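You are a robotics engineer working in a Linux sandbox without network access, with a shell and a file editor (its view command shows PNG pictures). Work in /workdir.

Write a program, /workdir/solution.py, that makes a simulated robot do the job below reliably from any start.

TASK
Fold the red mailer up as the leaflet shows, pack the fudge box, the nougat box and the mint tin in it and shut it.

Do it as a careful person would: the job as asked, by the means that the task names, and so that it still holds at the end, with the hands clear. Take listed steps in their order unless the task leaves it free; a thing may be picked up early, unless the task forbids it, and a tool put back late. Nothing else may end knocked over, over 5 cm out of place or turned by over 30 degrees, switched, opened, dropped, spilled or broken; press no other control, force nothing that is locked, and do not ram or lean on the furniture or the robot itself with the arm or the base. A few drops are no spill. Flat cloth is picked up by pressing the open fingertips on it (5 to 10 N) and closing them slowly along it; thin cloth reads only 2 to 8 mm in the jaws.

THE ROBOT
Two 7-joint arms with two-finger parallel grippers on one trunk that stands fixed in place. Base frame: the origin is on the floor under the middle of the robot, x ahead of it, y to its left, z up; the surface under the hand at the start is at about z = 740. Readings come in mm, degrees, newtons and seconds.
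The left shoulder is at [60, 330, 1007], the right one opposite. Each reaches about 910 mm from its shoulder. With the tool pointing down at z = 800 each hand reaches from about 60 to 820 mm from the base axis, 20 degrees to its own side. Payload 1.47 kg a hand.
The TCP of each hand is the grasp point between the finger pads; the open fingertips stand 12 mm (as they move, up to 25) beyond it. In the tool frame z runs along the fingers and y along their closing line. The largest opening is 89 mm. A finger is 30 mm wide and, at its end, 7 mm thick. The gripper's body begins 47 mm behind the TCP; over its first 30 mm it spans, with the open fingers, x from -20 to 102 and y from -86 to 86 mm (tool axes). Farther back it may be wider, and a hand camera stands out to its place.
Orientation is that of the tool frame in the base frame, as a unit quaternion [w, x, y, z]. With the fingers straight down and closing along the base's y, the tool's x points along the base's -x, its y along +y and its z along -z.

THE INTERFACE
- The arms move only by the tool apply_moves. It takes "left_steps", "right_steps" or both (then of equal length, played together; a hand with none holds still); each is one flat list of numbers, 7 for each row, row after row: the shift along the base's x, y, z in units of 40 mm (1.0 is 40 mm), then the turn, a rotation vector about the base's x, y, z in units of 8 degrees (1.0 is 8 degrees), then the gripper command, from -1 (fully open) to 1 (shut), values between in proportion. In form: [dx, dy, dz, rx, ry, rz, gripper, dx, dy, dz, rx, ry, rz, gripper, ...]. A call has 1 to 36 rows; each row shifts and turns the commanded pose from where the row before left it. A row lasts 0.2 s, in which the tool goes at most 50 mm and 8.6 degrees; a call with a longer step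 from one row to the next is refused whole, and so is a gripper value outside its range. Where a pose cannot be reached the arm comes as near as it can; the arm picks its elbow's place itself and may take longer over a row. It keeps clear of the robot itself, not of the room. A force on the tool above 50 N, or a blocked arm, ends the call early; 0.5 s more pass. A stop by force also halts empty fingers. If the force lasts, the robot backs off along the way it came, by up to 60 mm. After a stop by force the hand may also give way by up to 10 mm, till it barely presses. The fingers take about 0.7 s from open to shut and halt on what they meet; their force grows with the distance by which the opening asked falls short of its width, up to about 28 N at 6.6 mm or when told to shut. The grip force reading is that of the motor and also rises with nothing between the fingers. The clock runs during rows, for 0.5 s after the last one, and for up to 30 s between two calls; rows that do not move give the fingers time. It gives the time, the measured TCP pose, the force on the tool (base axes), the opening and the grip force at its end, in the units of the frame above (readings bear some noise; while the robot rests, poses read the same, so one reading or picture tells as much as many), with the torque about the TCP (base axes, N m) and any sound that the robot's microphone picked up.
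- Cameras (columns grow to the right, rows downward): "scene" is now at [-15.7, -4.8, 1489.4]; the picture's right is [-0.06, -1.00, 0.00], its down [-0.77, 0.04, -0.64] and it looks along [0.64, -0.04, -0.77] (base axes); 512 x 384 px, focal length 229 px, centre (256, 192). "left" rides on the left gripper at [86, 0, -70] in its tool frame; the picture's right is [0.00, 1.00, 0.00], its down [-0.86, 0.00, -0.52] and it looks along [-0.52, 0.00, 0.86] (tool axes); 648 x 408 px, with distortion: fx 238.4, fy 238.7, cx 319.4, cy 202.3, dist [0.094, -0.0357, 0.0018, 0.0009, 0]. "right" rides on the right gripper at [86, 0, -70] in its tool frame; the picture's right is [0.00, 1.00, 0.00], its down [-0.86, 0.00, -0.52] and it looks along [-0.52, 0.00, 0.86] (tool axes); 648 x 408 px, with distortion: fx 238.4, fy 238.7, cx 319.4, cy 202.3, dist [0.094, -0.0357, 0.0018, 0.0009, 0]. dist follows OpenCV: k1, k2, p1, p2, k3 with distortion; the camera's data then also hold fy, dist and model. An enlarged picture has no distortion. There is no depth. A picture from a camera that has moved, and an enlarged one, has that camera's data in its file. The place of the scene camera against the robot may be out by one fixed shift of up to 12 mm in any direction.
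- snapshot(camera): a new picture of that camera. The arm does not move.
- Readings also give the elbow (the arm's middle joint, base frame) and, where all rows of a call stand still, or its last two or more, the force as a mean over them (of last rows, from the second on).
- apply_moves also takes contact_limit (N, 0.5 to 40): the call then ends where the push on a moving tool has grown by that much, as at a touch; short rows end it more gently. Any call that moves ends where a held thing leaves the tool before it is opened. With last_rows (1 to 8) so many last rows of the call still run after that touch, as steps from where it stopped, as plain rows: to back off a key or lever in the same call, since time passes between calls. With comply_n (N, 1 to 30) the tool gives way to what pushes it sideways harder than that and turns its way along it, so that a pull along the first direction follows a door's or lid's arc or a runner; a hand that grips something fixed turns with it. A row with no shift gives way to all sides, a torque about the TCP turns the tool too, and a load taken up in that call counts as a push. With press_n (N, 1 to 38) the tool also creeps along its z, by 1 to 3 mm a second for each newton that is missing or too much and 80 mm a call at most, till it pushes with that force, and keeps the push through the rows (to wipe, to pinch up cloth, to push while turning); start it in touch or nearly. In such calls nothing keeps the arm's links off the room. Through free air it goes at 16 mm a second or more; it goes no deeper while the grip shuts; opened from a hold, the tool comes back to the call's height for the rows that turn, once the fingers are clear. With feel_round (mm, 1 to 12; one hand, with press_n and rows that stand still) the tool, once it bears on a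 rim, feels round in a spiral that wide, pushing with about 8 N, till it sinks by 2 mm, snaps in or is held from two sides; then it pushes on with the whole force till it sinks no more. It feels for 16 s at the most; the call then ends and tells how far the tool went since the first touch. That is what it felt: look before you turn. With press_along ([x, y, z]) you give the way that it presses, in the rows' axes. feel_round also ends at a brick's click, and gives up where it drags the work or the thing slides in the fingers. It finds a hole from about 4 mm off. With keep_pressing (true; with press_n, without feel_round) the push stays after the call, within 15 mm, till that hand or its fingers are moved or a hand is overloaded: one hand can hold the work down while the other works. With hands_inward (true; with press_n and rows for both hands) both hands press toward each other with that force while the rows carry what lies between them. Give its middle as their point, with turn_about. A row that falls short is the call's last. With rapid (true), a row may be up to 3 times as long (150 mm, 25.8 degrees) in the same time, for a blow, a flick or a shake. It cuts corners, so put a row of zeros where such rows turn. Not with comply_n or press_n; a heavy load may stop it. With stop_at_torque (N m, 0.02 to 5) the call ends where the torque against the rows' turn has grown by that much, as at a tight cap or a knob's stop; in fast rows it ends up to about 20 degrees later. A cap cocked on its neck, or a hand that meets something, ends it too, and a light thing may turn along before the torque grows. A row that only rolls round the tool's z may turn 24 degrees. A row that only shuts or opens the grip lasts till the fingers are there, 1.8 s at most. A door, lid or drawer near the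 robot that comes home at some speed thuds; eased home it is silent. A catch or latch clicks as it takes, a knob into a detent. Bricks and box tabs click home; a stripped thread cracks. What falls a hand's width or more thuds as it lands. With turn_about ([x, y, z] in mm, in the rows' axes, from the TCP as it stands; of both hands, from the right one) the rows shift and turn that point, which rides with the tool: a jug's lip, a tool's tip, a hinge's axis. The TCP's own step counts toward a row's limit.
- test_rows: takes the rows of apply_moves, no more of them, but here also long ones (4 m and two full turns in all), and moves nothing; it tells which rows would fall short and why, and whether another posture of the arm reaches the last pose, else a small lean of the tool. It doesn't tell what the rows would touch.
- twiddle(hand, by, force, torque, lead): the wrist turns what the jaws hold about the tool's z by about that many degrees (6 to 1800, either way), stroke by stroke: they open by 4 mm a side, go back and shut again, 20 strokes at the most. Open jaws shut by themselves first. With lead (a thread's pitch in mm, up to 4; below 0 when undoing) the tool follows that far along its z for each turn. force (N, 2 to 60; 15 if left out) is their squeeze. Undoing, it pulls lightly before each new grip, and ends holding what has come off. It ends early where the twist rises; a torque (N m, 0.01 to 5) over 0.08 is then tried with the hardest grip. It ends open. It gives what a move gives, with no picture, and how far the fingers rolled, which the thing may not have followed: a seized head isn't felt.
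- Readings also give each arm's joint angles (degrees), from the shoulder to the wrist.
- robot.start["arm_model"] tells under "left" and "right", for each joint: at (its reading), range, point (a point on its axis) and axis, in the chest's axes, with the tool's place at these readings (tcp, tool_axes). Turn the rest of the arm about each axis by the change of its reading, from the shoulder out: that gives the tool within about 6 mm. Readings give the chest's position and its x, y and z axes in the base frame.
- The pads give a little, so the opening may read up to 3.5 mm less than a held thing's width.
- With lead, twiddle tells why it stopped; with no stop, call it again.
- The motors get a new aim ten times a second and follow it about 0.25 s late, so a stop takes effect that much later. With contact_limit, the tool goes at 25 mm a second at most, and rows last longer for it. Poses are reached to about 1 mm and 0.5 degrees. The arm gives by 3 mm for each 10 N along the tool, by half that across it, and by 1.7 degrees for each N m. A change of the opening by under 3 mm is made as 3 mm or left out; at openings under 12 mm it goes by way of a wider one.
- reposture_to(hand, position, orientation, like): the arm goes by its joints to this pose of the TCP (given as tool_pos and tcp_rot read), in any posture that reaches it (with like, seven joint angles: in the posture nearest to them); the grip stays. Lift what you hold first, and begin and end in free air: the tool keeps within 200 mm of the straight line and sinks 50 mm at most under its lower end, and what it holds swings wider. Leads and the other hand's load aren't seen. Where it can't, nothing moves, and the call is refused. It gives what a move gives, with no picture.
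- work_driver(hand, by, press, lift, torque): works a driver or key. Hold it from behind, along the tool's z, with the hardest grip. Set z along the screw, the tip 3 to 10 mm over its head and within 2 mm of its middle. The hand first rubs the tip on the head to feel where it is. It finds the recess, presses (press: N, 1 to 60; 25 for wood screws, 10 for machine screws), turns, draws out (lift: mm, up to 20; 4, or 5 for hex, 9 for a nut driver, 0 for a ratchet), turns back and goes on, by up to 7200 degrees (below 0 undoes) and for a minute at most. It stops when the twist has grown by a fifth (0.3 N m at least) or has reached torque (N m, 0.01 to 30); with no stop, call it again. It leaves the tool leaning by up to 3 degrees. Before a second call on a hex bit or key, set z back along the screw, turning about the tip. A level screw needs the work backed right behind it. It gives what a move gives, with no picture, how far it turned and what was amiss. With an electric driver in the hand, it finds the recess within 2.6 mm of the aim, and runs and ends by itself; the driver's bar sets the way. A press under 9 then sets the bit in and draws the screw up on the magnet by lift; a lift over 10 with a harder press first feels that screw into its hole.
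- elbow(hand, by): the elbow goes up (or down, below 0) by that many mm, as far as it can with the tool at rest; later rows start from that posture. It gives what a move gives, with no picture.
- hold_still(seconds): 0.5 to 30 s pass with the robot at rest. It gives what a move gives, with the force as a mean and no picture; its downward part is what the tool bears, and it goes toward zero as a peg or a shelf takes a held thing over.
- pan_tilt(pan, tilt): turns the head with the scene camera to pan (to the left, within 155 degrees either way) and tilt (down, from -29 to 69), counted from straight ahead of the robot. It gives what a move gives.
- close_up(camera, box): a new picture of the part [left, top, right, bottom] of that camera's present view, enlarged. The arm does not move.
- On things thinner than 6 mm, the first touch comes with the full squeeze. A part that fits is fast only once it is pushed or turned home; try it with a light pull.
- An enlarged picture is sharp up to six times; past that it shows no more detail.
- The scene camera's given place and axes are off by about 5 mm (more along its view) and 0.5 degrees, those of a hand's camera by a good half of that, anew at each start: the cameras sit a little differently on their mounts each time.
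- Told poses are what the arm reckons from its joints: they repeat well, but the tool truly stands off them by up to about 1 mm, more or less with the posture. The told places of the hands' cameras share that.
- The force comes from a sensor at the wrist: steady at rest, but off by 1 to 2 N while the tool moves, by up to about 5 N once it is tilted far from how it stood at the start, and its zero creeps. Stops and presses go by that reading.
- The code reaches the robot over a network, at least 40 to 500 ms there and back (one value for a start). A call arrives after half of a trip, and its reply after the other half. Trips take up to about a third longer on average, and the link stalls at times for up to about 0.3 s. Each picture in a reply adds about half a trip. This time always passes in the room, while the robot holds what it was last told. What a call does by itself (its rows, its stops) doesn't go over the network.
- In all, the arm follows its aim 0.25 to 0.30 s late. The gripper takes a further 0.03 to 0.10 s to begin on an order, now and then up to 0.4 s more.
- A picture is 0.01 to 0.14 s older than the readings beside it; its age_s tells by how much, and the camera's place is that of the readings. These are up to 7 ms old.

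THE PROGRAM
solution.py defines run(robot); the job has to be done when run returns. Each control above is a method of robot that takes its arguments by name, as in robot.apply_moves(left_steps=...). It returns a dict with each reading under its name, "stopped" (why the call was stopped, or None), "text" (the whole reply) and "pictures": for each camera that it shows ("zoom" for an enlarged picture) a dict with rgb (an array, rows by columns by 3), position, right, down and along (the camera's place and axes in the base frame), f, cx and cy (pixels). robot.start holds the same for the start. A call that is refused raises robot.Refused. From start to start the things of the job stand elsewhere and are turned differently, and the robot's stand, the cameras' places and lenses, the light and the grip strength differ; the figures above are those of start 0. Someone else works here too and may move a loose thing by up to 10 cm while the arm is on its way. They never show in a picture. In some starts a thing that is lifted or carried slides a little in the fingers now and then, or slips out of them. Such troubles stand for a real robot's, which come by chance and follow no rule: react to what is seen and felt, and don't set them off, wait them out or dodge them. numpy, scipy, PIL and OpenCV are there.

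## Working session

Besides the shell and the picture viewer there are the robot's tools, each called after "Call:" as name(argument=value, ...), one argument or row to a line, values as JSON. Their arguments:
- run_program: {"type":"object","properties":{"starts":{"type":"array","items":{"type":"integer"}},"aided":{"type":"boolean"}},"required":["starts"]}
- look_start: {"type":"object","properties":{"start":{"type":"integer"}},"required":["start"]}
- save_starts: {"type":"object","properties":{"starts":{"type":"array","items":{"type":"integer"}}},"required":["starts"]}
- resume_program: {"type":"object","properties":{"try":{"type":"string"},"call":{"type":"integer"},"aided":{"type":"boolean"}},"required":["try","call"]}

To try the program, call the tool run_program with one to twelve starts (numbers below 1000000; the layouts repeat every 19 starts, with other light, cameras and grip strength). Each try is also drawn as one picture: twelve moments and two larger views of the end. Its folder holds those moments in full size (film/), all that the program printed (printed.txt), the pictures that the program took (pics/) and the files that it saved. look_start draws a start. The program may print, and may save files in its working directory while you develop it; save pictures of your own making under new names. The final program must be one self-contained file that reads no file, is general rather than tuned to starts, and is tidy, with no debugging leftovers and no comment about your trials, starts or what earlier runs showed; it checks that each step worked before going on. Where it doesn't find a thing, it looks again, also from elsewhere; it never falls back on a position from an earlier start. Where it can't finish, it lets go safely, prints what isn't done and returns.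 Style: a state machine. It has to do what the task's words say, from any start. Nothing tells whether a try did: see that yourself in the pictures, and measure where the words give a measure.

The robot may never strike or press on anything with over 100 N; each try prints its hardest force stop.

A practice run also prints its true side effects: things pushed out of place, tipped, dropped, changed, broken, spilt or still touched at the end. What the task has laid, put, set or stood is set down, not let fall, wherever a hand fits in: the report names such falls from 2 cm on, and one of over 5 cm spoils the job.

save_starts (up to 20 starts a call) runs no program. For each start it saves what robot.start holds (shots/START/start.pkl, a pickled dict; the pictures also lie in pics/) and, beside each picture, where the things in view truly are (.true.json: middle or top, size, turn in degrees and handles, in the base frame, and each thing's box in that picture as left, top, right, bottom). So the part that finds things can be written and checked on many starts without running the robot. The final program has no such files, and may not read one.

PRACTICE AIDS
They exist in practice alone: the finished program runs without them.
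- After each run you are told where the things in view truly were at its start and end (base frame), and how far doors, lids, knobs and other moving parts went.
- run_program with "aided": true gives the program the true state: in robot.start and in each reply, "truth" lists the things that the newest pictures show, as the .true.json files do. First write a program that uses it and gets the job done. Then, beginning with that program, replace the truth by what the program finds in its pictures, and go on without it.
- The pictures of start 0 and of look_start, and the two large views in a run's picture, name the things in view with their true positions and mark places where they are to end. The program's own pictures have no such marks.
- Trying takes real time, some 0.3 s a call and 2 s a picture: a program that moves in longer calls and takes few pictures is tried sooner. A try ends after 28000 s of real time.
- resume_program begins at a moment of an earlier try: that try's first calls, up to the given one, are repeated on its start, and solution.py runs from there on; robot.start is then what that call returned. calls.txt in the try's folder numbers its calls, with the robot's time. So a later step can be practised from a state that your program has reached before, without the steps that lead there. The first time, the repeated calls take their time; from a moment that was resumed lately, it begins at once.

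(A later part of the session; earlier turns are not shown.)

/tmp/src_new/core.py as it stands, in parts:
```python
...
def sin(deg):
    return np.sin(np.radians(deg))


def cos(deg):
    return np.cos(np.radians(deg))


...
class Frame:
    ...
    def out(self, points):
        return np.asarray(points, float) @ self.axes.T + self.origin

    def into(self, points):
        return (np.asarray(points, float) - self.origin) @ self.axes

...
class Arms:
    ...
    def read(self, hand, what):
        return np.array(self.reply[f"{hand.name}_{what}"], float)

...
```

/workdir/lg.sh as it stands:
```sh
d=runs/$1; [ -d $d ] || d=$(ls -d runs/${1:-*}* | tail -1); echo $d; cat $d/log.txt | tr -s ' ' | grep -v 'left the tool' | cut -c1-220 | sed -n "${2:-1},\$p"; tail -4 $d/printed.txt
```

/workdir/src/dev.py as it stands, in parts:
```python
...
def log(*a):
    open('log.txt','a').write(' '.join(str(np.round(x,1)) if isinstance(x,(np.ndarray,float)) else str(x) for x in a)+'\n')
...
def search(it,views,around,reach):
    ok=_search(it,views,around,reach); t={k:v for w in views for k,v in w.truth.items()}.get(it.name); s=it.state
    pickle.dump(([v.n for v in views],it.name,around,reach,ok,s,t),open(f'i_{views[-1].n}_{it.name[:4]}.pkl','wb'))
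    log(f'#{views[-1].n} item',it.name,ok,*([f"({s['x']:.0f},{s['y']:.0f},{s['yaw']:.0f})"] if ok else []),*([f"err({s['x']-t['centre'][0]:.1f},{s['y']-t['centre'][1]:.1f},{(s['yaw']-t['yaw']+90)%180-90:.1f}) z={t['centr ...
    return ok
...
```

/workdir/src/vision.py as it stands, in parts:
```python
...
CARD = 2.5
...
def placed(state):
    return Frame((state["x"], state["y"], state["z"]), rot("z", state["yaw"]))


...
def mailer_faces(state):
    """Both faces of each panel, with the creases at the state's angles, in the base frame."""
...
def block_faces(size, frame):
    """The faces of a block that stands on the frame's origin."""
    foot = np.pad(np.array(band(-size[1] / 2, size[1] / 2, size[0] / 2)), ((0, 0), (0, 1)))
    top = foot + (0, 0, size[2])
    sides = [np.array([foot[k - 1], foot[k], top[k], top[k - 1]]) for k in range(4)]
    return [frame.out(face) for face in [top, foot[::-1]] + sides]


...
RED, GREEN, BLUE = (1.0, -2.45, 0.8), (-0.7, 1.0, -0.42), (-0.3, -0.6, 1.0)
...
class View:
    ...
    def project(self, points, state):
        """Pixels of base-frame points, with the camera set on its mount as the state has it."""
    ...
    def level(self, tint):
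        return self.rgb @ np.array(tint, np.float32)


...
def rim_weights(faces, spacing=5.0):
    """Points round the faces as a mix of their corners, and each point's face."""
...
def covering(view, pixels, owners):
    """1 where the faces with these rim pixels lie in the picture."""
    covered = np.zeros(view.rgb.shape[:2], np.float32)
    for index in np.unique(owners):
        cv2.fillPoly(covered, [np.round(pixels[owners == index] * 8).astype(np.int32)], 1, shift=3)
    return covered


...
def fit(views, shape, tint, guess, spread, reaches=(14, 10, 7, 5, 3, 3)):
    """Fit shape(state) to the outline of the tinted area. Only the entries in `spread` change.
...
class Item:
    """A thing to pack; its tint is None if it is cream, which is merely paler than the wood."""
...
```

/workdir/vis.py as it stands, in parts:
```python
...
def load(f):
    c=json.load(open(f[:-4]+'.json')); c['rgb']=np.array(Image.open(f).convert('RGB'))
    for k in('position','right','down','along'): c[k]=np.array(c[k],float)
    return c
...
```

```bash
cd /workdir && bash lg.sh 056_start120 | awk '/== .* pack/{p=1} p' | grep -v "carry\|drift" | cut -c1-170 | uniq | head -90
```

```text
== #259 pack t=494
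#262 look (470,104,-0.0) sh=0.89 err(0.2,-2.1,-0.0) bw=88 lid=2 | lfe~85/89 lwt~90/94 liw~90/85 rfe~85/89 0.3s
#262 item fudge box False [401.0, -189.0, 750.0]
#264 item fudge box True (401,-191,-92) err(-0.1,-2.0,0.4) z=750.0 tilt=0
SKEW [-2.4 19. 0. ]
FOOL [-37.5 37.6]
#270 look (433,141,-0.0) sh=0.00 err(-37.3,35.4,-0.0) | lfe~85/89 lwt~90/94 liw~90/85 rfe~85/89 0.0s
#270 look (471,104,0.0) sh=0.89 err(0.6,-2.5,0.0) | lfe~85/89 lwt~90/94 liw~90/85 rfe~85/89 0.1s
#270 MOVED
#272 look (471,104,-0.0) sh=0.87 err(0.6,-2.5,-0.0) | lfe~85/89 lwt~90/94 liw~90/85 rfe~85/89 0.1s
#274 look (470,104,0.0) sh=0.83 err(0.5,-2.5,0.0) | lwt~90/94 rfe~85/89 0.1s
#276 look (471,104,0.0) sh=0.90 err(0.6,-2.5,0.0) | lfe~85/89 lwt~90/94 rfe~85/89 0.1s
#278 look (470,104,-0.0) sh=0.75 err(0.5,-2.1,-0.0) | lwt~90/94 rfe~85/89 0.1s
#288 look (470,104,-0.0) sh=0.89 err(0.2,-1.5,-0.0) bw=88 lid=2 | lfe~85/89 lwt~90/94 liw~90/85 rfe~85/89 0.3s
#288 item fudge box True (470,81,-1) err(-0.1,-3.0,0.2) z=753.0 tilt=0
#288 room fudge box False [-37.6 37. -44. -2.9]
#291 press left [ 0.9 1.8 20. ]
#300 look (470,105,0.0) sh=0.83 err(-0.1,-1.3,0.0) bw=88 lid=2 | lfe~85/89 lwt~90/94 liw~90/85 rfe~85/89 0.3s
#300 item fudge box True (474,63,-2) err(1.1,-3.2,0.0) z=753.0 tilt=0
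#300 room fudge box True [-33.6 41.8 -63.2 -20.7]
== #300 pack t=562
#303 look (470,104,0.0) sh=0.82 err(0.3,-1.8,0.0) bw=88 lid=2 | lfe~85/89 lwt~90/94 liw~90/85 rfe~85/89 0.3s
#303 item nougat box False [439.0, 406.0, 749.0]
#305 item nougat box True (439,405,83) err(0.1,-1.5,0.0) z=749.0 tilt=0
SKEW [ -0.5 -10. 0. ]
FOOL [ 2.3 63.4]
#311 look (478,190,-3.7) sh=0.40 err(7.5,84.4,-3.7) | lwt~90/94 rfe~85/89 0.1s
#311 look (470,105,-0.1) sh=0.93 err(-0.2,-1.3,-0.1) | lwt~90/94 rfe~85/89 0.1s
#311 MOVED
#313 look (470,105,-0.1) sh=0.91 err(-0.2,-1.4,-0.1) | lfe~85/89 lwt~90/94 liw~90/85 rfe~85/89 0.1s
#315 look (470,105,-0.1) sh=0.90 err(-0.3,-1.3,-0.1) | lfe~85/89 lwt~90/94 liw~90/85 0.1s
#317 look (470,105,-0.1) sh=0.87 err(-0.2,-1.3,-0.1) | lfe~85/89 lwt~90/94 liw~90/85 0.1s
#319 look (470,105,-0.1) sh=0.68 err(-0.3,-1.4,-0.1) | lfe~85/89 lwt~90/94 liw~90/85 0.1s
#329 look (477,94,-3.3) sh=0.73 err(4.7,-1.8,0.7) bw=94 lid=-3 | lfe~85/89 lwt~90/94 liw~90/85 rfe~85/89 0.3s
#329 item nougat box True (476,129,-3) err(-0.3,-1.1,-0.8) z=752.0 tilt=0
#332 press right [ 1. -0.6 16.1]
#341 look (473,95,-3.5) sh=0.86 err(0.7,-1.9,0.5) bw=89 lid=1 | lfe~85/89 lwt~90/94 liw~90/85 rfe~85/89 0.5s
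#341 item nougat box True (481,138,-2) err(-0.8,-0.4,0.7) z=752.0 tilt=0
#341 room nougat box True [-32.4 44.3 24.2 61.7]
== #341 pack t=625
#344 look (476,95,-3.6) sh=0.76 err(4.2,-2.4,0.4) bw=93 lid=-2 | lfe~85/89 lwt~90/94 liw~90/85 rfe~85/89 0.3s
#344 item mint tin False [473.0, -203.0, 749.0]
#346 item mint tin True (473,-203,-76) err(0.1,0.1,-1.5) z=749.0 tilt=0
FOOL [-43.4 25.5]
#352 look (430,97,-3.4) sh=0.25 err(-42.3,0.2,0.6) | lfe~85/89 lwt~90/94 liw~90/85 rfe~85/89 0.1s
#352 look (474,95,-2.5) sh=0.85 err(2.1,-2.5,1.5) | lfe~85/89 lwt~90/94 liw~90/85 rfe~85/89 0.1s
#352 MOVED
#354 look (474,95,-2.5) sh=0.85 err(2.0,-2.4,1.5) | lfe~85/89 lwt~90/94 liw~90/85 rfe~85/89 0.1s
#356 look (474,95,-2.5) sh=0.85 err(2.0,-2.4,1.5) | lfe~85/89 lwt~90/94 rfe~85/89 0.1s
#358 look (474,95,-2.5) sh=0.85 err(2.1,-2.4,1.5) | lfe~85/89 lwt~90/94 rfe~85/89 0.1s
#360 look (474,95,-2.5) sh=0.66 err(2.0,-2.3,1.5) | lfe~85/89 lwt~90/94 liw~90/85 rfe~85/89 0.1s
#370 look (475,94,-3.2) sh=0.77 err(2.6,-2.3,0.8) bw=91 lid=-1 | lfe~85/89 lwt~90/94 liw~90/85 rfe~85/89 0.4s
#370 item mint tin True (476,103,-4) err(-0.3,2.6,-0.6) z=752.0 tilt=0
#370 room mint tin True [-29.5 30.7 -11.2 29.2]
== #370 fold_flap t=664
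#373 look (473,94,-3.2) sh=0.82 err(1.0,-2.3,0.8) bw=90 lid=0 | lfe~85/89 lwt~90/94 liw~90/85 rfe~85/89 0.5s
#393 look (477,93,-1.8) sh=0.72 err(1.8,-1.8,1.2) bw=90 lid=2 flap=58 lw=95/93 | lfe~85/89 liw~90/85 rfe~85/89 0.8s
== #393 fold_wings t=714
#396 look (476,93,-2.4) sh=0.82 err(1.1,-1.8,0.6) bw=90 lid=1 rw=4/0 | lfe~85/89 liw~90/85 rfe~85/89 0.7s
#399 press left [-1.1 3.3 19.9]
#405 JOINT right [-63 106 76 122 -20 26 -93]
#406 JOINT right [-58 106 72 131 -24 10 -92]
#408 JOINT right [-63 106 75 124 -22 24 -93]
#409 JOINT right [-63 106 75 124 -22 24 -93]
#410 JOINT right [-55 107 74 125 -23 15 -92]
#417 look (476,93,-2.6) sh=0.80 err(0.1,-1.0,-0.6) bw=90 lid=-1 rw=95/92 | lfe~85/89 lwt~90/94 liw~90/85 rfe~85/89 0.6s
== #417 shut_lid t=765
#420 look (476,93,-2.6) sh=0.80 err(0.1,-1.3,-0.6) bw=90 lid=-0 flap=60 | lfe~85/89 lwt~90/94 liw~90/85 rfe~85/89 0.7s
#423 press right [-2.3 -0.2 15.6]
#445 look (476,93,-2.5) sh=0.77 err(-0.2,-0.9,-0.5) lid=92 flap=89 | lfe~85/89 lwt~90/94 liw~90/85 rfe~85/89 0.5s
END #445 t=818 lfe=89 liw=85 llw=93 low=90 lwt=94 rbe=89 rfe=89 riw=86 rlw=92 row=90 rwt=93
The mailer is folded, packed and shut.
```

View /workdir/runs/056_start120/film.png

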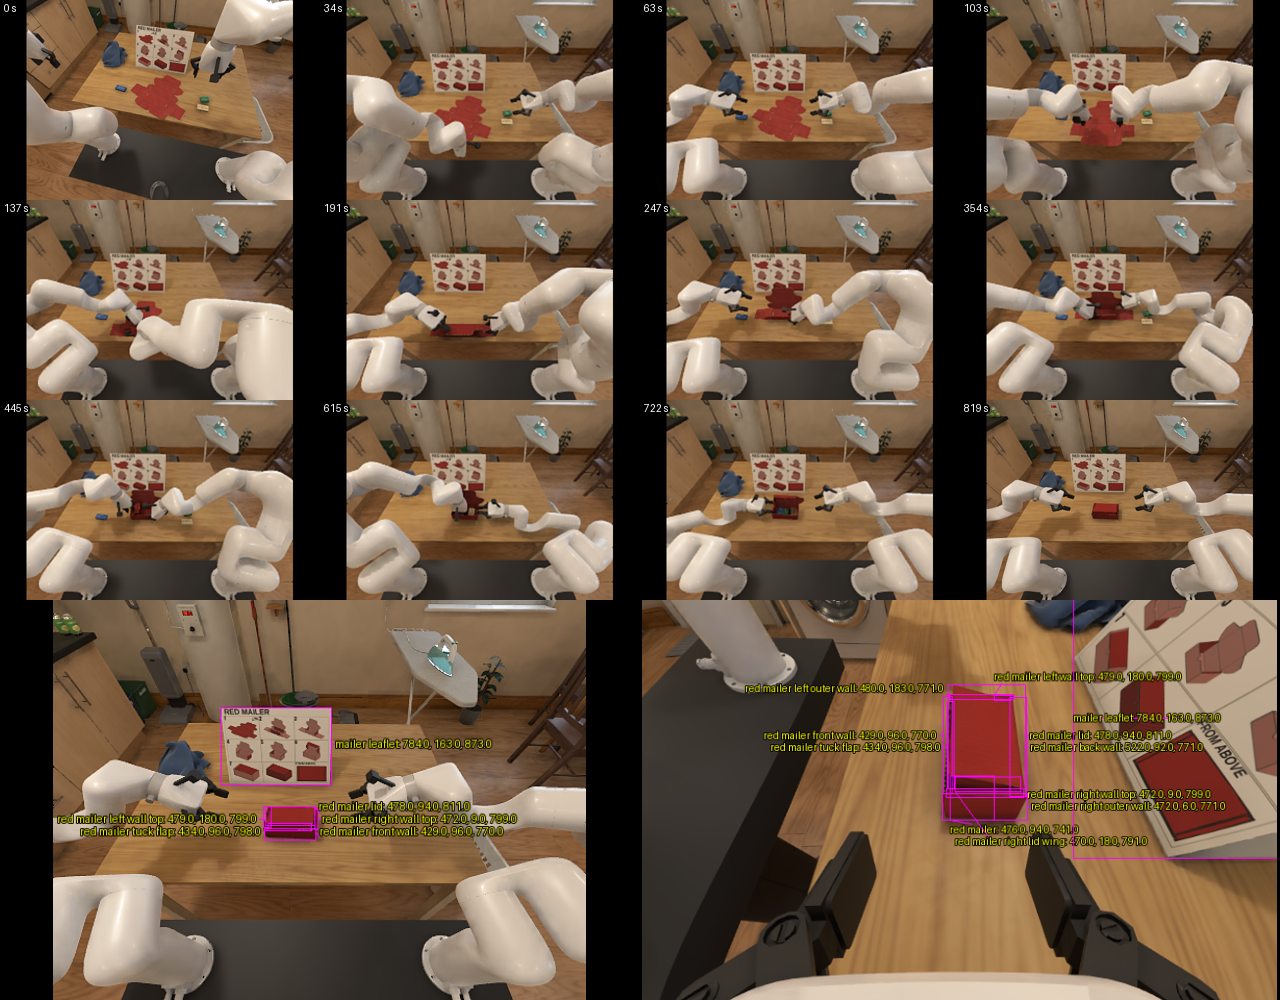

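```bash
cd /workdir && ls runs/056_start120/pics | tail -30; cat mont.py; grep -n "" runs/056_start120/calls.txt | sed -n 420,446p | cut -c1-200
```

```text
406_left.json
406_left.png
415_left.json
415_left.png
416_right.json
416_right.png
418_left.json
418_left.png
419_right.json
419_right.png
439_left.json
439_left.png
440_right.json
440_right.png
442_left.json
442_left.png
443_right.json
443_right.png
465_left.json
465_left.png
466_right.json
466_right.png
468_left.json
468_left.png
469_right.json
469_right.png
494_left.json
494_left.png
495_right.json
495_right.png
import sys
from PIL import Image, ImageDraw
out=sys.argv[1]; nc=int(sys.argv[2]); fs=sys.argv[3:]
ims=[Image.open(f).convert('RGB') for f in fs]
w=max(i.width for i in ims); h=max(i.height for i in ims)
W=Image.new('RGB',(w*nc,h*((len(ims)+nc-1)//nc)))
for k,i in enumerate(ims):
    ImageDraw.Draw(i).text((3,3),fs[k].split('/')[-1],fill=(255,255,0))
    W.paste(i,((k%nc)*w,(k//nc)*h))
W.save(out)
420:420 767.1 s snapshot
421:421 769.8 s apply_moves
422:422 771.4 s apply_moves
423:423 773.8 s apply_moves
424:424 776.8 s apply_moves
425:425 777.8 s apply_moves
426:426 781.1 s apply_moves
427:427 783.8 s apply_moves
428:428 784.8 s hold_still
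429:429 787.1 s apply_moves
430:430 788.1 s hold_still
431:431 790.1 s apply_moves
432:432 791.1 s hold_still
433:433 792.6 s apply_moves
434:434 793.6 s hold_still
435:435 794.6 s apply_moves
436:436 795.7 s hold_still
437:437 797.5 s apply_moves
438:438 800.5 s apply_moves
439:439 807.1 s hold_still
440:440 810.1 s apply_moves
441:441 812.8 s apply_moves
442:442 815.2 s apply_moves
443:443 818.5 s reposture_to
444:444 818.5 s snapshot
445:445 818.6 s snapshot
```

```bash
cd /workdir && python3 - <<'E'
from PIL import Image
d='runs/056_start120/pics/'
fs=['415_left','416_right','468_left','469_right','494_left','495_right']
W=Image.new('RGB',(3*520,2*600))
for k,f in enumerate(fs):
    im=Image.open(d+f+'.png').crop((220,50,428,290)).resize((520,600),Image.LANCZOS)
    W.paste(im,((k//2)*520,(k%2)*600))
W.save('pics/z120.png')
E
```

```text
(no output)
```

View /workdir/pics/z120.png

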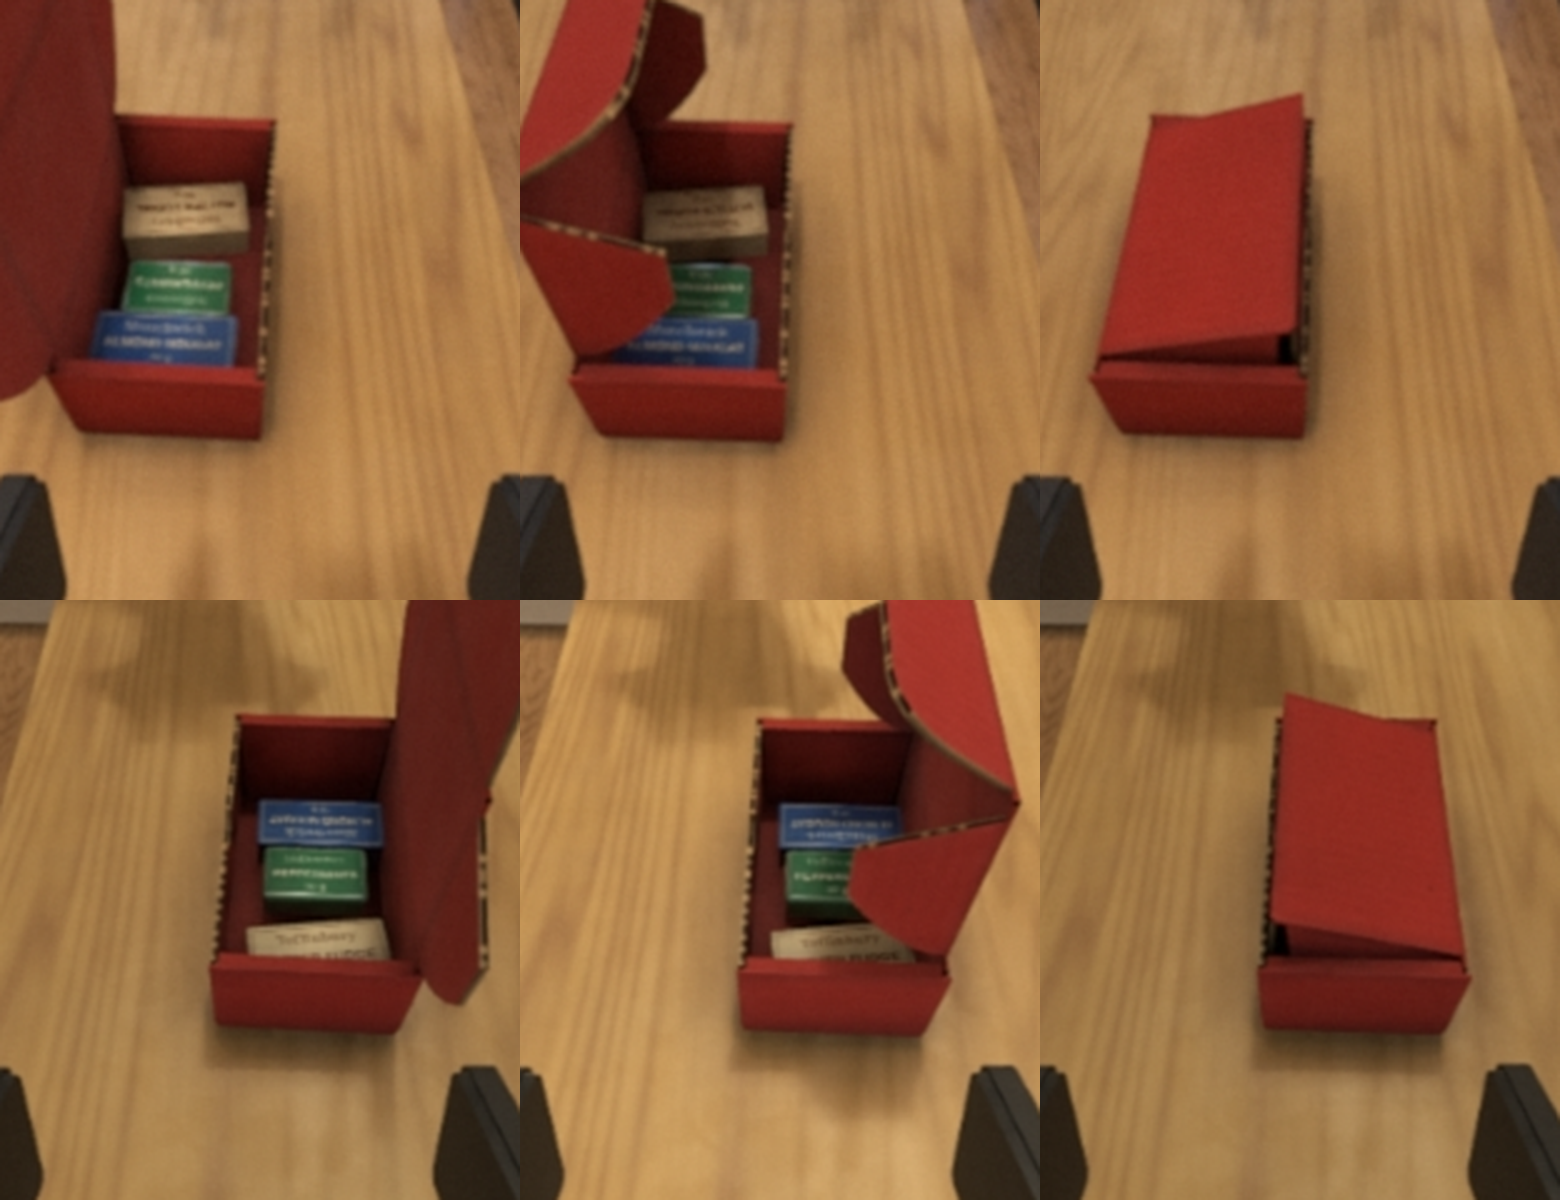

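```bash
cd /workdir && cat rv.py | head -40; python3 - <<'E'
import pickle,glob,numpy as np
fs=sorted(glob.glob('runs/056_start120/v_*.pkl'),key=lambda f:int(f.split('_')[-1][:-4]))
for f in fs:
    n=int(f.split('_')[-1][:-4])
    if n<286: continue
    cam,T,m=pickle.load(open(f,'rb'))
    M=T.get('red mailer')
    if not M: print(n,'no mailer'); continue
    a=np.radians(M['yaw']+90); R=np.array([[np.cos(a),-np.sin(a)],[np.sin(a),np.cos(a)]])
    print(n,cam,M['centre'],M['yaw'],[(k[:4],np.round((np.array(T[k]['centre'][:2])-M['centre'][:2])@R).tolist(),T[k]['centre'][2],round((T[k]['yaw']-M['yaw'])%180-90)) for k in('fudge box','nougat box','mint tin') if k in T])
E
```

```text
"""load the views of a run by my call numbers"""
from t3 import *
from PIL import Image
def run_views(run):
    d=sorted(glob.glob(f'runs/{run}*'))[0]
    ns=sorted(int(f.split('_')[-1][:-4]) for f in glob.glob(d+'/v_*.pkl'))
    fs=sorted((f for f in glob.glob(d+'/pics/*.png') if not f.split('/')[-1].startswith('000_')),key=lambda f:int(f.split('/')[-1].split('_')[0]))
    return d,ns,fs
def view(run,n):
    d,ns,fs=run_views(run); cam,T,M=pickle.load(open(f'{d}/v_{n}.pkl','rb'))
    f=fs[ns.index(n)]; assert cam in f,(cam,f,len(ns),len(fs))
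    j=json.load(open(f[:-4]+'.json')); j['rgb']=np.array(Image.open(f).convert('RGB')); v=View(cam,j); v.file=f; v.truth=T; v.mailer=M; return v
def show(ims,cols=2,name='pics/m.png'):
    h,w=ims[0].shape[:2]; ims=list(ims)+[ims[0]*0]*(-len(ims)%cols)
    Image.fromarray(np.vstack([np.hstack(ims[k:k+cols]) for k in range(0,len(ims),cols)]).clip(0,255).astype(np.uint8)).save(name)
287 left [470.0, 106.0, 741.0] -90.0 [('fudg', [0.0, -22.0], 753.0, -1), ('noug', [-31.0, 300.0], 749.0, 83), ('mint', [3.0, -309.0], 749.0, -75)]
288 right [470.0, 106.0, 741.0] -90.0 [('fudg', [0.0, -22.0], 753.0, -1), ('noug', [-31.0, 300.0], 749.0, 83), ('mint', [3.0, -309.0], 749.0, -75)]
299 left [470.0, 106.0, 741.0] -90.0 [('fudg', [3.0, -40.0], 753.0, -2), ('noug', [-31.0, 300.0], 749.0, 83), ('mint', [3.0, -309.0], 749.0, -75)]
300 right [470.0, 106.0, 741.0] -90.0 [('fudg', [3.0, -40.0], 753.0, -2), ('noug', [-31.0, 300.0], 749.0, 83), ('mint', [3.0, -309.0], 749.0, -75)]
302 left [470.0, 106.0, 741.0] -90.0 [('fudg', [3.0, -40.0], 753.0, -2), ('noug', [-31.0, 300.0], 749.0, 83), ('mint', [3.0, -309.0], 749.0, -75)]
303 right [470.0, 106.0, 741.0] -90.0 [('fudg', [3.0, -40.0], 753.0, -2), ('noug', [-31.0, 300.0], 749.0, 83), ('mint', [3.0, -309.0], 749.0, -75)]
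305 left [470.0, 106.0, 741.0] -90.0 [('fudg', [3.0, -40.0], 753.0, -2), ('noug', [-31.0, 300.0], 749.0, 83), ('mint', [3.0, -309.0], 749.0, -75)]
311 right [470.0, 106.0, 741.0] -90.0 [('fudg', [3.0, -40.0], 753.0, -2), ('noug', [-19.0, 359.0], 786.0, 25), ('mint', [3.0, -309.0], 749.0, -75)]
313 right [470.0, 106.0, 741.0] -90.0 [('fudg', [3.0, -40.0], 753.0, -2), ('noug', [-22.0, 297.0], 786.0, 24), ('mint', [3.0, -309.0], 749.0, -75)]
315 right [470.0, 106.0, 741.0] -90.0 [('fudg', [3.0, -40.0], 753.0, -2), ('noug', [-22.0, 165.0], 787.0, 0), ('mint', [3.0, -309.0], 749.0, -75)]
317 right [470.0, 106.0, 741.0] -90.0 [('fudg', [3.0, -40.0], 753.0, -2), ('noug', [-21.0, 166.0], 837.0, 0), ('mint', [3.0, -309.0], 749.0, -75)]
319 right [470.0, 106.0, 741.0] -90.0 [('fudg', [3.0, -40.0], 753.0, -2), ('noug', [-22.0, 31.0], 837.0, 0), ('mint', [3.0, -309.0], 749.0, -75)]
328 left [472.0, 96.0, 741.0] -94.0 [('fudg', [4.0, -40.0], 753.0, -2), ('noug', [2.0, 34.0], 752.0, 2), ('mint', [22.0, -298.0], 749.0, -71)]
329 right [472.0, 96.0, 741.0] -94.0 [('fudg', [4.0, -40.0], 753.0, -2), ('noug', [2.0, 34.0], 752.0, 2), ('mint', [22.0, -298.0], 749.0, -71)]
340 left [472.0, 97.0, 741.0] -94.0 [('fudg', [4.0, -41.0], 753.0, -2), ('noug', [7.0, 42.0], 752.0, 1), ('mint', [22.0, -299.0], 749.0, -71)]
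341 right [472.0, 97.0, 741.0] -94.0 [('fudg', [4.0, -41.0], 753.0, -2), ('noug', [7.0, 42.0], 752.0, 1), ('mint', [22.0, -299.0], 749.0, -71)]
343 left [472.0, 97.0, 741.0] -94.0 [('fudg', [4.0, -41.0], 753.0, -2), ('noug', [7.0, 42.0], 752.0, 1), ('mint', [22.0, -299.0], 749.0, -71)]
344 right [472.0, 97.0, 741.0] -94.0 [('fudg', [4.0, -41.0], 753.0, -2), ('noug', [7.0, 42.0], 752.0, 1), ('mint', [22.0, -299.0], 749.0, -71)]
346 right [472.0, 97.0, 741.0] -94.0 [('fudg', [4.0, -41.0], 753.0, -2), ('noug', [7.0, 42.0], 752.0, 1), ('mint', [22.0, -299.0], 749.0, -71)]
352 left [472.0, 97.0, 741.0] -94.0 [('fudg', [4.0, -41.0], 753.0, -2), ('noug', [7.0, 42.0], 752.0, 1), ('mint', [-61.0, -279.0], 782.0, -25)]
354 left [472.0, 97.0, 741.0] -94.0 [('fudg', [4.0, -41.0], 753.0, -2), ('noug', [7.0, 42.0], 752.0, 1), ('mint', [-12.0, -303.0], 782.0, -24)]
356 left [472.0, 97.0, 741.0] -94.0 [('fudg', [4.0, -41.0], 753.0, -2), ('noug', [7.0, 42.0], 752.0, 1), ('mint', [-15.0, -172.0], 781.0, 1)]
358 left [472.0, 97.0, 741.0] -94.0 [('fudg', [4.0, -41.0], 753.0, -2), ('noug', [7.0, 42.0], 752.0, 1), ('mint', [-15.0, -171.0], 832.0, 1)]
360 left [472.0, 97.0, 741.0] -94.0 [('fudg', [4.0, -41.0], 753.0, -2), ('noug', [7.0, 42.0], 752.0, 1), ('mint', [-20.0, -1.0], 831.0, 1)]
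369 left [472.0, 96.0, 741.0] -94.0 [('fudg', [6.0, -55.0], 753.0, 8), ('noug', [6.0, 43.0], 752.0, 1), ('mint', [4.0, 4.0], 752.0, 1)]
370 right [472.0, 96.0, 741.0] -94.0 [('fudg', [6.0, -55.0], 753.0, 8), ('noug', [6.0, 43.0], 752.0, 1), ('mint', [4.0, 4.0], 752.0, 1)]
372 left [472.0, 96.0, 741.0] -94.0 [('fudg', [6.0, -55.0], 753.0, 8), ('noug', [6.0, 43.0], 752.0, 1), ('mint', [4.0, 4.0], 752.0, 1)]
373 right [472.0, 96.0, 741.0] -94.0 [('fudg', [6.0, -55.0], 753.0, 8), ('noug', [6.0, 43.0], 752.0, 1), ('mint', [4.0, 4.0], 752.0, 1)]
392 left [475.0, 95.0, 741.0] -93.0 [('fudg', [5.0, -54.0], 753.0, 8), ('noug', [6.0, 42.0], 752.0, 0), ('mint', [3.0, 4.0], 752.0, 0)]
393 right [475.0, 95.0, 741.0] -93.0 [('fudg', [5.0, -54.0], 753.0, 8), ('noug', [6.0, 42.0], 752.0, 0), ('mint', [3.0, 4.0], 752.0, 0)]
395 left [475.0, 95.0, 741.0] -93.0 [('fudg', [5.0, -54.0], 753.0, 8), ('noug', [6.0, 42.0], 752.0, 0), ('mint', [3.0, 4.0], 752.0, 0)]
396 right [475.0, 95.0, 741.0] -93.0 [('fudg', [5.0, -54.0], 753.0, 8), ('noug', [6.0, 42.0], 752.0, 0), ('mint', [3.0, 4.0], 752.0, 0)]
416 left [476.0, 94.0, 741.0] -92.0 [('fudg', [5.0, -54.0], 753.0, 7), ('noug', [6.0, 43.0], 752.0, 0), ('mint', [3.0, 4.0], 752.0, 0)]
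417 right [476.0, 94.0, 741.0] -92.0 [('fudg', [5.0, -54.0], 753.0, 7), ('noug', [6.0, 43.0], 752.0, 0), ('mint', [3.0, 4.0], 752.0, 0)]
419 left [476.0, 94.0, 741.0] -92.0 [('fudg', [5.0, -54.0], 753.0, 7), ('noug', [6.0, 43.0], 752.0, 0), ('mint', [3.0, 4.0], 752.0, 0)]
420 right [476.0, 94.0, 741.0] -92.0 [('fudg', [5.0, -54.0], 753.0, 7), ('noug', [6.0, 43.0], 752.0, 0), ('mint', [3.0, 4.0], 752.0, 0)]
444 left [476.0, 94.0, 741.0] -92.0 [('fudg', [5.0, -54.0], 753.0, 7), ('noug', [6.0, 43.0], 752.0, 0), ('mint', [3.0, 5.0], 752.0, 0)]
445 right [476.0, 94.0, 741.0] -92.0 [('fudg', [5.0, -54.0], 753.0, 7), ('noug', [6.0, 43.0], 752.0, 0), ('mint', [3.0, 5.0], 752.0, 0)]
```

```bash
cd /workdir && head -12 t3.py; cat > g1.py <<'E'
from rv import *
import re,sys
def cost(views,state):
    faces=mailer_faces(state); mix,owners=rim_weights(faces,15.0); c=0
    for view in views:
        red=view.level(RED)>0; cov=covering(view,view.project(mix@np.vstack(faces),state),owners)
        c+=0.5*np.sum(cov[~red])-np.sum(cov[red])
    return c
for d in sorted(glob.glob('runs/05[046]_*')):
    if not glob.glob(d+'/log.txt'): continue
    L=open(d+'/log.txt').read()
    if 'shut_lid' not in L: continue
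    n=max(int(f.split('_')[-1][:-4]) for f in glob.glob(d+'/m_*.pkl'))
    ns,guess,creases,s,share,T=pickle.load(open(f'{d}/m_{n}.pkl','rb'))
    try: V=[view(d[5:],k) for k in ns]
    except Exception as e: print(d,'skip'); continue
    c=np.array([cost(V,{**s,'lid':91.-g,'flap':89.+g}) for g in (0,4,8,12,16,20,24)])
    st={**s,'lid':79.,'flap':101.}
    r,sh=fit(V,mailer_faces,RED,st,{'x':8,'y':8,'yaw':3,'lid':10},(10,7,5,3,3))
    print(d[5:],round(s['lid']),round(share,2),(c-c[0]).round().astype(int),round(r['lid']),round(sh,2))
E
python3 g1.py
```

```text
import pickle,json,glob,time,sys
exec(open('src/core.py').read()); exec(open('src/vision.py').read())
np.set_printoptions(suppress=True,linewidth=200,precision=1)
def truth(s):
    T={}
    for f in glob.glob(f'shots/{s}/pics/*.true.json'):
        for t in json.load(open(f))['things']: T[t['name']]=t
    return T
def draw(view,state,faces,tint,k=2,reach=3):
    im=cv2.resize(np.clip(view.rgb,0,255).astype(np.uint8),None,fx=k,fy=k,interpolation=cv2.INTER_CUBIC)
    mix,ow=rim_weights(faces); ch,px,n=outline(view,state,faces,mix,ow)
    if len(ch):
050_start19 93 0.94 [  0   1   8  84 204 319 431] 83 0.93
050_start21 95 0.82 [  0   0  -6  66 182 323 436] 83 0.83
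050_start22 100 0.92 [  0   0   6  82 192 321 443] 83 0.91
050_start23 70 0.77 [   0   -1  -25 -154 -332 -557 -648] 70 0.76
050_start29 101 0.89 [  0   0  11  93 212 333 437] 84 0.88
050_start30 95 0.87 [  0   0  10  86 206 326 442] 83 0.9
050_start33 102 0.88 [  0   0   6  90 214 332 450] 84 0.92
050_start34 95 0.9 [  0   0   0  62 176 295 410] 82 0.9
050_start36 93 0.91 [  0   0   6  93 198 311 428] 83 0.91
050_start37 99 0.77 [  0   0  -2  75 192 308 426] 83 0.78
054_start103 100 0.9 [  0   0   6  83 208 322 429] 83 0.89
054_start104 97 0.97 [  0   0   8  92 195 326 434] 83 0.94
054_start107 95 0.92 [  0   0   6  85 204 322 440] 82 0.92
054_start109 96 0.89 [  0   0   6  81 188 314 418] 82 0.88
054_start111 97 0.87 [  0   0   6  88 206 328 438] 83 0.86
054_start112 96 0.89 [  0   0   6  71 186 292 420] 82 0.89
054_start114 97 0.93 [  0   0   6  78 188 298 418] 82 0.93
054_start115 95 0.92 [  0   0   6  85 194 322 428] 83 0.92
054_start116 98 0.94 [  0   0   7  93 206 332 434] 83 0.92
054_start117 97 0.9 [  0   0  -6  72 194 318 435] 83 0.9
054_start118 99 0.88 [  0   0  11 102 222 338 455] 83 0.86
056_start113 94 0.92 [  0   0   6  88 208 328 429] 84 0.91
056_start115 93 0.96 [  0   0  11  86 201 321 425] 83 0.95
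056_start119 97 0.95 [  0   0   6  81 190 296 417] 82 0.94
056_start120 92 0.77 [   0    1  -25 -176 -334 -236  -79] 75 0.89
056_start121 95 0.9 [  0   0   6  85 190 304 424] 82 0.88
056_start122 99 0.9 [  0   1   8  90 208 326 448] 83 0.92
056_start123 97 0.88 [  0   0   6  90 200 314 421] 83 0.9
056_start125 96 0.88 [  0   0  11  94 212 328 448] 83 0.85
```

```bash
cd /workdir && cat > g2.py <<'E'
import pickle,glob,sys,numpy as np,re
for d in sorted(sum((glob.glob(f'runs/{p}_*') for p in sys.argv[1:]),[])):
    L=open(d+'/log.txt').read()
    m=re.search(r'== #(\d+) pack',L); e=re.search(r'== #(\d+) fold_flap',L)
    if not m: continue
    n0=int(m[1]); n1=int(e[1]) if e else 9999
    fs=sorted(glob.glob(d+'/v_*.pkl'),key=lambda f:int(f.split('_')[-1][:-4])); last=None; out=[]; pos={}
    for f in fs:
        n=int(f.split('_')[-1][:-4])
        if not n0<=n<=n1: continue
        cam,T,_=pickle.load(open(f,'rb')); M=T.get('red mailer')
        if not M: continue
        c=np.array([*M['centre'][:2],M['yaw']])
        if last is not None and np.abs(c-last).max()>1.5: out.append(f'#{n} M{(c-last).astype(int).tolist()}')
        last=c; a=np.radians(M['yaw']+90); R=np.array([[np.cos(a),-np.sin(a)],[np.sin(a),np.cos(a)]])
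        for k in('fudge box','nougat box','mint tin'):
            if k in T:
                p=np.round((np.array(T[k]['centre'][:2])-M['centre'][:2])@R)
                if abs(p[1])<80 and abs(p[0])<40 and T[k]['centre'][2]<770:
                    q=np.array([*p,round((T[k]['yaw']-M['yaw'])%180-90)]).astype(int)
                    if k not in pos or np.abs(q-pos[k]).max()>2: out.append(f'#{n} {k[0]}{q.tolist()}'+('' if T[k]['centre'][2]<754 else f"z{T[k]['centre'][2]}")); pos[k]=q
    print(d[5:],' '.join(out).replace(', ',','))
E
python3 g2.py 050 054 056
```

```text
050_start19 #260 f[3,-41,0] #282 n[2,44,1] #304 m[6,2,-1]
050_start21 #257 f[1,-41,-1] #279 n[3,42,0] #301 m[4,3,0]
050_start22 #269 f[0,-43,-1] #291 n[4,43,0] #313 m[3,-1,0]
050_start23 #253 f[4,-40,-1] #276 n[4,44,1] #298 m[5,3,0]
050_start29 #269 f[7,-42,0] #291 n[6,46,0] #313 m[8,2,1]
050_start30 #276 f[1,-41,0] #299 n[2,42,1] #321 m[3,1,1]
050_start33 #284 f[3,-40,-1] #306 n[1,42,-1] #328 m[1,2,1]
050_start34 #270 f[4,-41,-1] #292 n[3,43,1] #314 m[6,2,0]
050_start36 #284 f[1,-41,0] #306 n[0,43,1] #328 m[4,1,2]
050_start37 #265 f[6,-40,0] #287 n[2,45,1] #309 m[5,3,0]
054_start103 #265 f[5,-39,0] #287 n[6,44,0] #309 m[5,3,1]
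054_start104 #279 f[2,-41,-1] #301 n[4,40,0] #323 m[4,-1,0]
054_start107 #261 f[4,-41,0] #283 n[0,42,1] #305 m[3,1,0]
054_start109 #324 f[1,-40,0] #361 n[3,41,0] #383 m[4,1,0]
054_start111 #264 f[3,-41,0] #286 n[1,43,1] #308 m[5,3,0]
054_start112 #286 f[0,-43,0] #308 n[2,41,1] #330 m[1,2,0]
054_start113 #259 f[4,-39,0] #267 M[-1,-3,1] #275 M[0,-3,0] #283 M[0,-3,0] #296 M[0,-4,0] #304 M[0,-4,1] #312 M[-1,-3,0] #326 M[-1,-4,0] #334 M[-2,-3,1] #342 M[2,-3,0] #355 M[-2,-6,1] #363 M[0,-3,0] #371 M[0,-5,0] #385 M[0,-5,1] #393 M[1,-5,-1] #401 M[-1,-6,2] #414 M[3,-3,0] #422 M[5,-4,0] #430 M[6,-2,1] #443 M[-2,-5,1] #451 M[-1,-3,0] #459 M[0,-5,0] #472 M[1,-3,0] #480 M[1,-5,0] #489 M[0,-4,0] #502 M[0,-4,1] #510 M[1,-4,0] #518 M[1,-5,0] #531 M[0,-4,0] #539 M[1,-3,1] #547 M[1,-4,0] #561 M[0,-4,0] #569 M[0,-4,0] #577 M[1,-4,0] #590 M[1,-5,0] #598 M[-1,-4,1] #607 M[0,-5,0]
054_start114 #299 f[5,-40,1] #321 n[3,43,0] #343 m[5,2,-1]
054_start115 #269 M[23,68,2] #289 M[2,-1,1] #289 f[7,-40,-1] #312 n[3,45,1] #335 m[7,5,0]
054_start116 #305 f[5,-42,-1] #327 n[2,44,0] #349 m[6,-1,0]
054_start117 #265 f[1,-41,-1] #287 n[2,44,-1] #309 m[5,4,-1]
054_start118 #253 f[3,-38,0] #276 n[4,45,1] #298 m[5,4,-1]
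056_start113 #264 f[2,-31,-1] #276 f[4,-44,-1] #302 n[-2,32,0] #314 n[2,42,0] #342 m[6,3,1]
056_start115 #278 f[-1,-32,0] #290 f[1,-39,-1] #332 n[0,36,-1] #344 n[3,45,0] #371 m[4,2,1]
056_start119 #263 f[-2,-23,0] #275 f[3,-40,3] #303 n[-2,22,1] #315 n[3,42,-1] #342 m[4,2,2]
056_start120 #287 f[0,-22,-1] #299 f[3,-40,-2] #328 M[2,-10,-4] #328 n[2,34,2] #340 n[7,42,1] #369 f[6,-55,8] #369 m[4,4,1]
056_start121 #282 f[-4,-27,0] #294 f[3,-41,0] #322 n[-2,24,1] #334 n[3,44,0] #360 m[3,3,0]
056_start122 #275 f[-1,-26,1] #287 f[3,-40,0] #316 n[-5,28,0] #328 n[2,46,-1] #355 m[5,3,-1]
056_start123 #285 f[1,-27,0] #297 f[5,-40,1] #340 n[-1,25,0] #352 n[4,44,0] #378 f[6,-43,5] #378 m[5,5,-1]
056_start125 #278 f[3,-22,-1] #290 f[2,-38,2] #343 n[4,25,1] #355 n[4,45,1] #382 m[5,3,-1]
```

```bash
cd /workdir && cat > g3.py <<'E'
from rv import *
import re
from multiprocessing import Pool
def one(d):
    L=open(d+'/log.txt').read(); e=re.search(r'== #(\d+) fold_flap',L)
    if not e: return None
    n=int(e[1]); ns,guess,creases,s,share,T=pickle.load(open(f'{d}/m_{n}.pkl','rb'))
    V=[view(d[5:],k) for k in ns]; out=[]
    for it in [Item("fudge box", (74, 40, 20), None, -1), Item("nougat box", (76, 36, 19), BLUE, 1),Item("mint tin", (60, 40, 18), GREEN, 0)]:
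        if it.search(V,{**s,'z':s['z']+CARD},(21,63)):
            x,y,_=placed(s).into(block_faces(it.size,placed(it.state))[0]).T; t=T[it.name]; M=T['red mailer']
            B=placed({'x':M['centre'][0],'y':M['centre'][1],'z':740,'yaw':M['yaw']+90})
            X,Y,_=B.into(block_faces(it.size,placed({'x':t['centre'][0],'y':t['centre'][1],'z':742,'yaw':t['yaw']}))[0]).T
            out.append(f"{it.name[0]} x{x.min():.0f}/{X.min():.0f} y{np.abs(y).max():.0f}/{np.abs(Y).max():.0f}")
        else: out.append(it.name+' MISSED')
    return d[5:]+'  '+' | '.join(out)
with Pool(4) as p:
    for r in p.map(one,[d for d in sorted(glob.glob('runs/05[046]_*')) if glob.glob(d+'/log.txt')]):
        if r: print(r)
E
OMP_NUM_THREADS=1 python3 g3.py
```

```text
050_start19  f x-34/-34 y63/61 | n x-37/-36 y64/63 | m x-22/-24 y23/23
050_start21  f x-37/-37 y62/62 | n x-35/-35 y61/60 | m x-27/-26 y25/23
050_start22  f x-37/-37 y65/64 | n x-34/-34 y61/61 | m x-27/-27 y21/21
050_start23  f x-33/-33 y62/61 | n x-35/-35 y63/63 | m x-25/-25 y25/23
050_start29  f x-31/-30 y63/62 | n x-33/-32 y64/64 | m x-22/-22 y23/22
050_start30  f x-37/-36 y62/61 | n x-36/-36 y61/61 | m x-28/-27 y23/22
050_start33  f x-35/-34 y61/61 | n x-37/-37 y61/61 | m x-30/-29 y24/23
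050_start34  f x-33/-33 y62/61 | n x-35/-35 y62/62 | m x-23/-24 y24/22
050_start36  f x-36/-36 y62/61 | n x-39/-38 y62/62 | m x-26/-27 y25/22
050_start37  f x-32/-33 y61/61 | n x-36/-36 y64/64 | m x-25/-25 y25/23
054_start103  f x-33/-32 y62/60 | n x-32/-32 y64/62 | m x-25/-25 y23/24
054_start104  f x-35/-35 y64/63 | n x-34/-34 y60/58 | m x-25/-26 y21/21
054_start107  f x-34/-33 y61/61 | n x-37/-38 y62/61 | m x-27/-27 y22/21
054_start109  f x-37/-36 y64/60 | n x-36/-35 y60/59 | m x-25/-26 y23/21
054_start111  f x-35/-34 y63/61 | n x-37/-37 y63/62 | m x-24/-25 y24/23
054_start112  f x-37/-37 y65/63 | n x-37/-37 y63/60 | m x-28/-29 y23/22
054_start114  f x-34/-33 y61/61 | n x-36/-35 y63/61 | m x-25/-25 y23/23
054_start115  f x-30/-31 y62/61 | n x-36/-36 y63/64 | m x-22/-23 y27/25
054_start116  f x-33/-32 y64/63 | n x-37/-36 y62/62 | m x-24/-24 y33/21
054_start117  f x-35/-36 y64/62 | n x-36/-36 y63/63 | m x-25/-25 y36/25
054_start118  f x-34/-34 y62/58 | n x-35/-35 y64/64 | m x-24/-25 y23/24
056_start113  f x-34/-33 y67/67 | n x-36/-36 y62/60 | m x-23/-24 y31/24
056_start115  f x-36/-37 y61/61 | n x-34/-35 y64/63 | m x-25/-26 y24/23
056_start119  f x-35/-35 y63/61 | n x-36/-35 y62/61 | m x-26/-27 y25/23
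056_start120  f x-36/-34 y80/80 | n x-34/-32 y62/61 | m x-30/-27 y29/25
056_start121  f x-34/-34 y62/61 | n x-35/-35 y65/62 | m x-26/-27 y24/23
056_start122  f x-34/-34 y62/60 | n x-36/-37 y65/65 | m x-25/-25 y22/23
056_start123  f x-33/-33 y67/66 | n x-35/-34 y63/62 | m x-25/-25 y27/26
056_start125  f x-35/-34 y60/60 | n x-35/-35 y64/64 | m x-25/-25 y24/23
```

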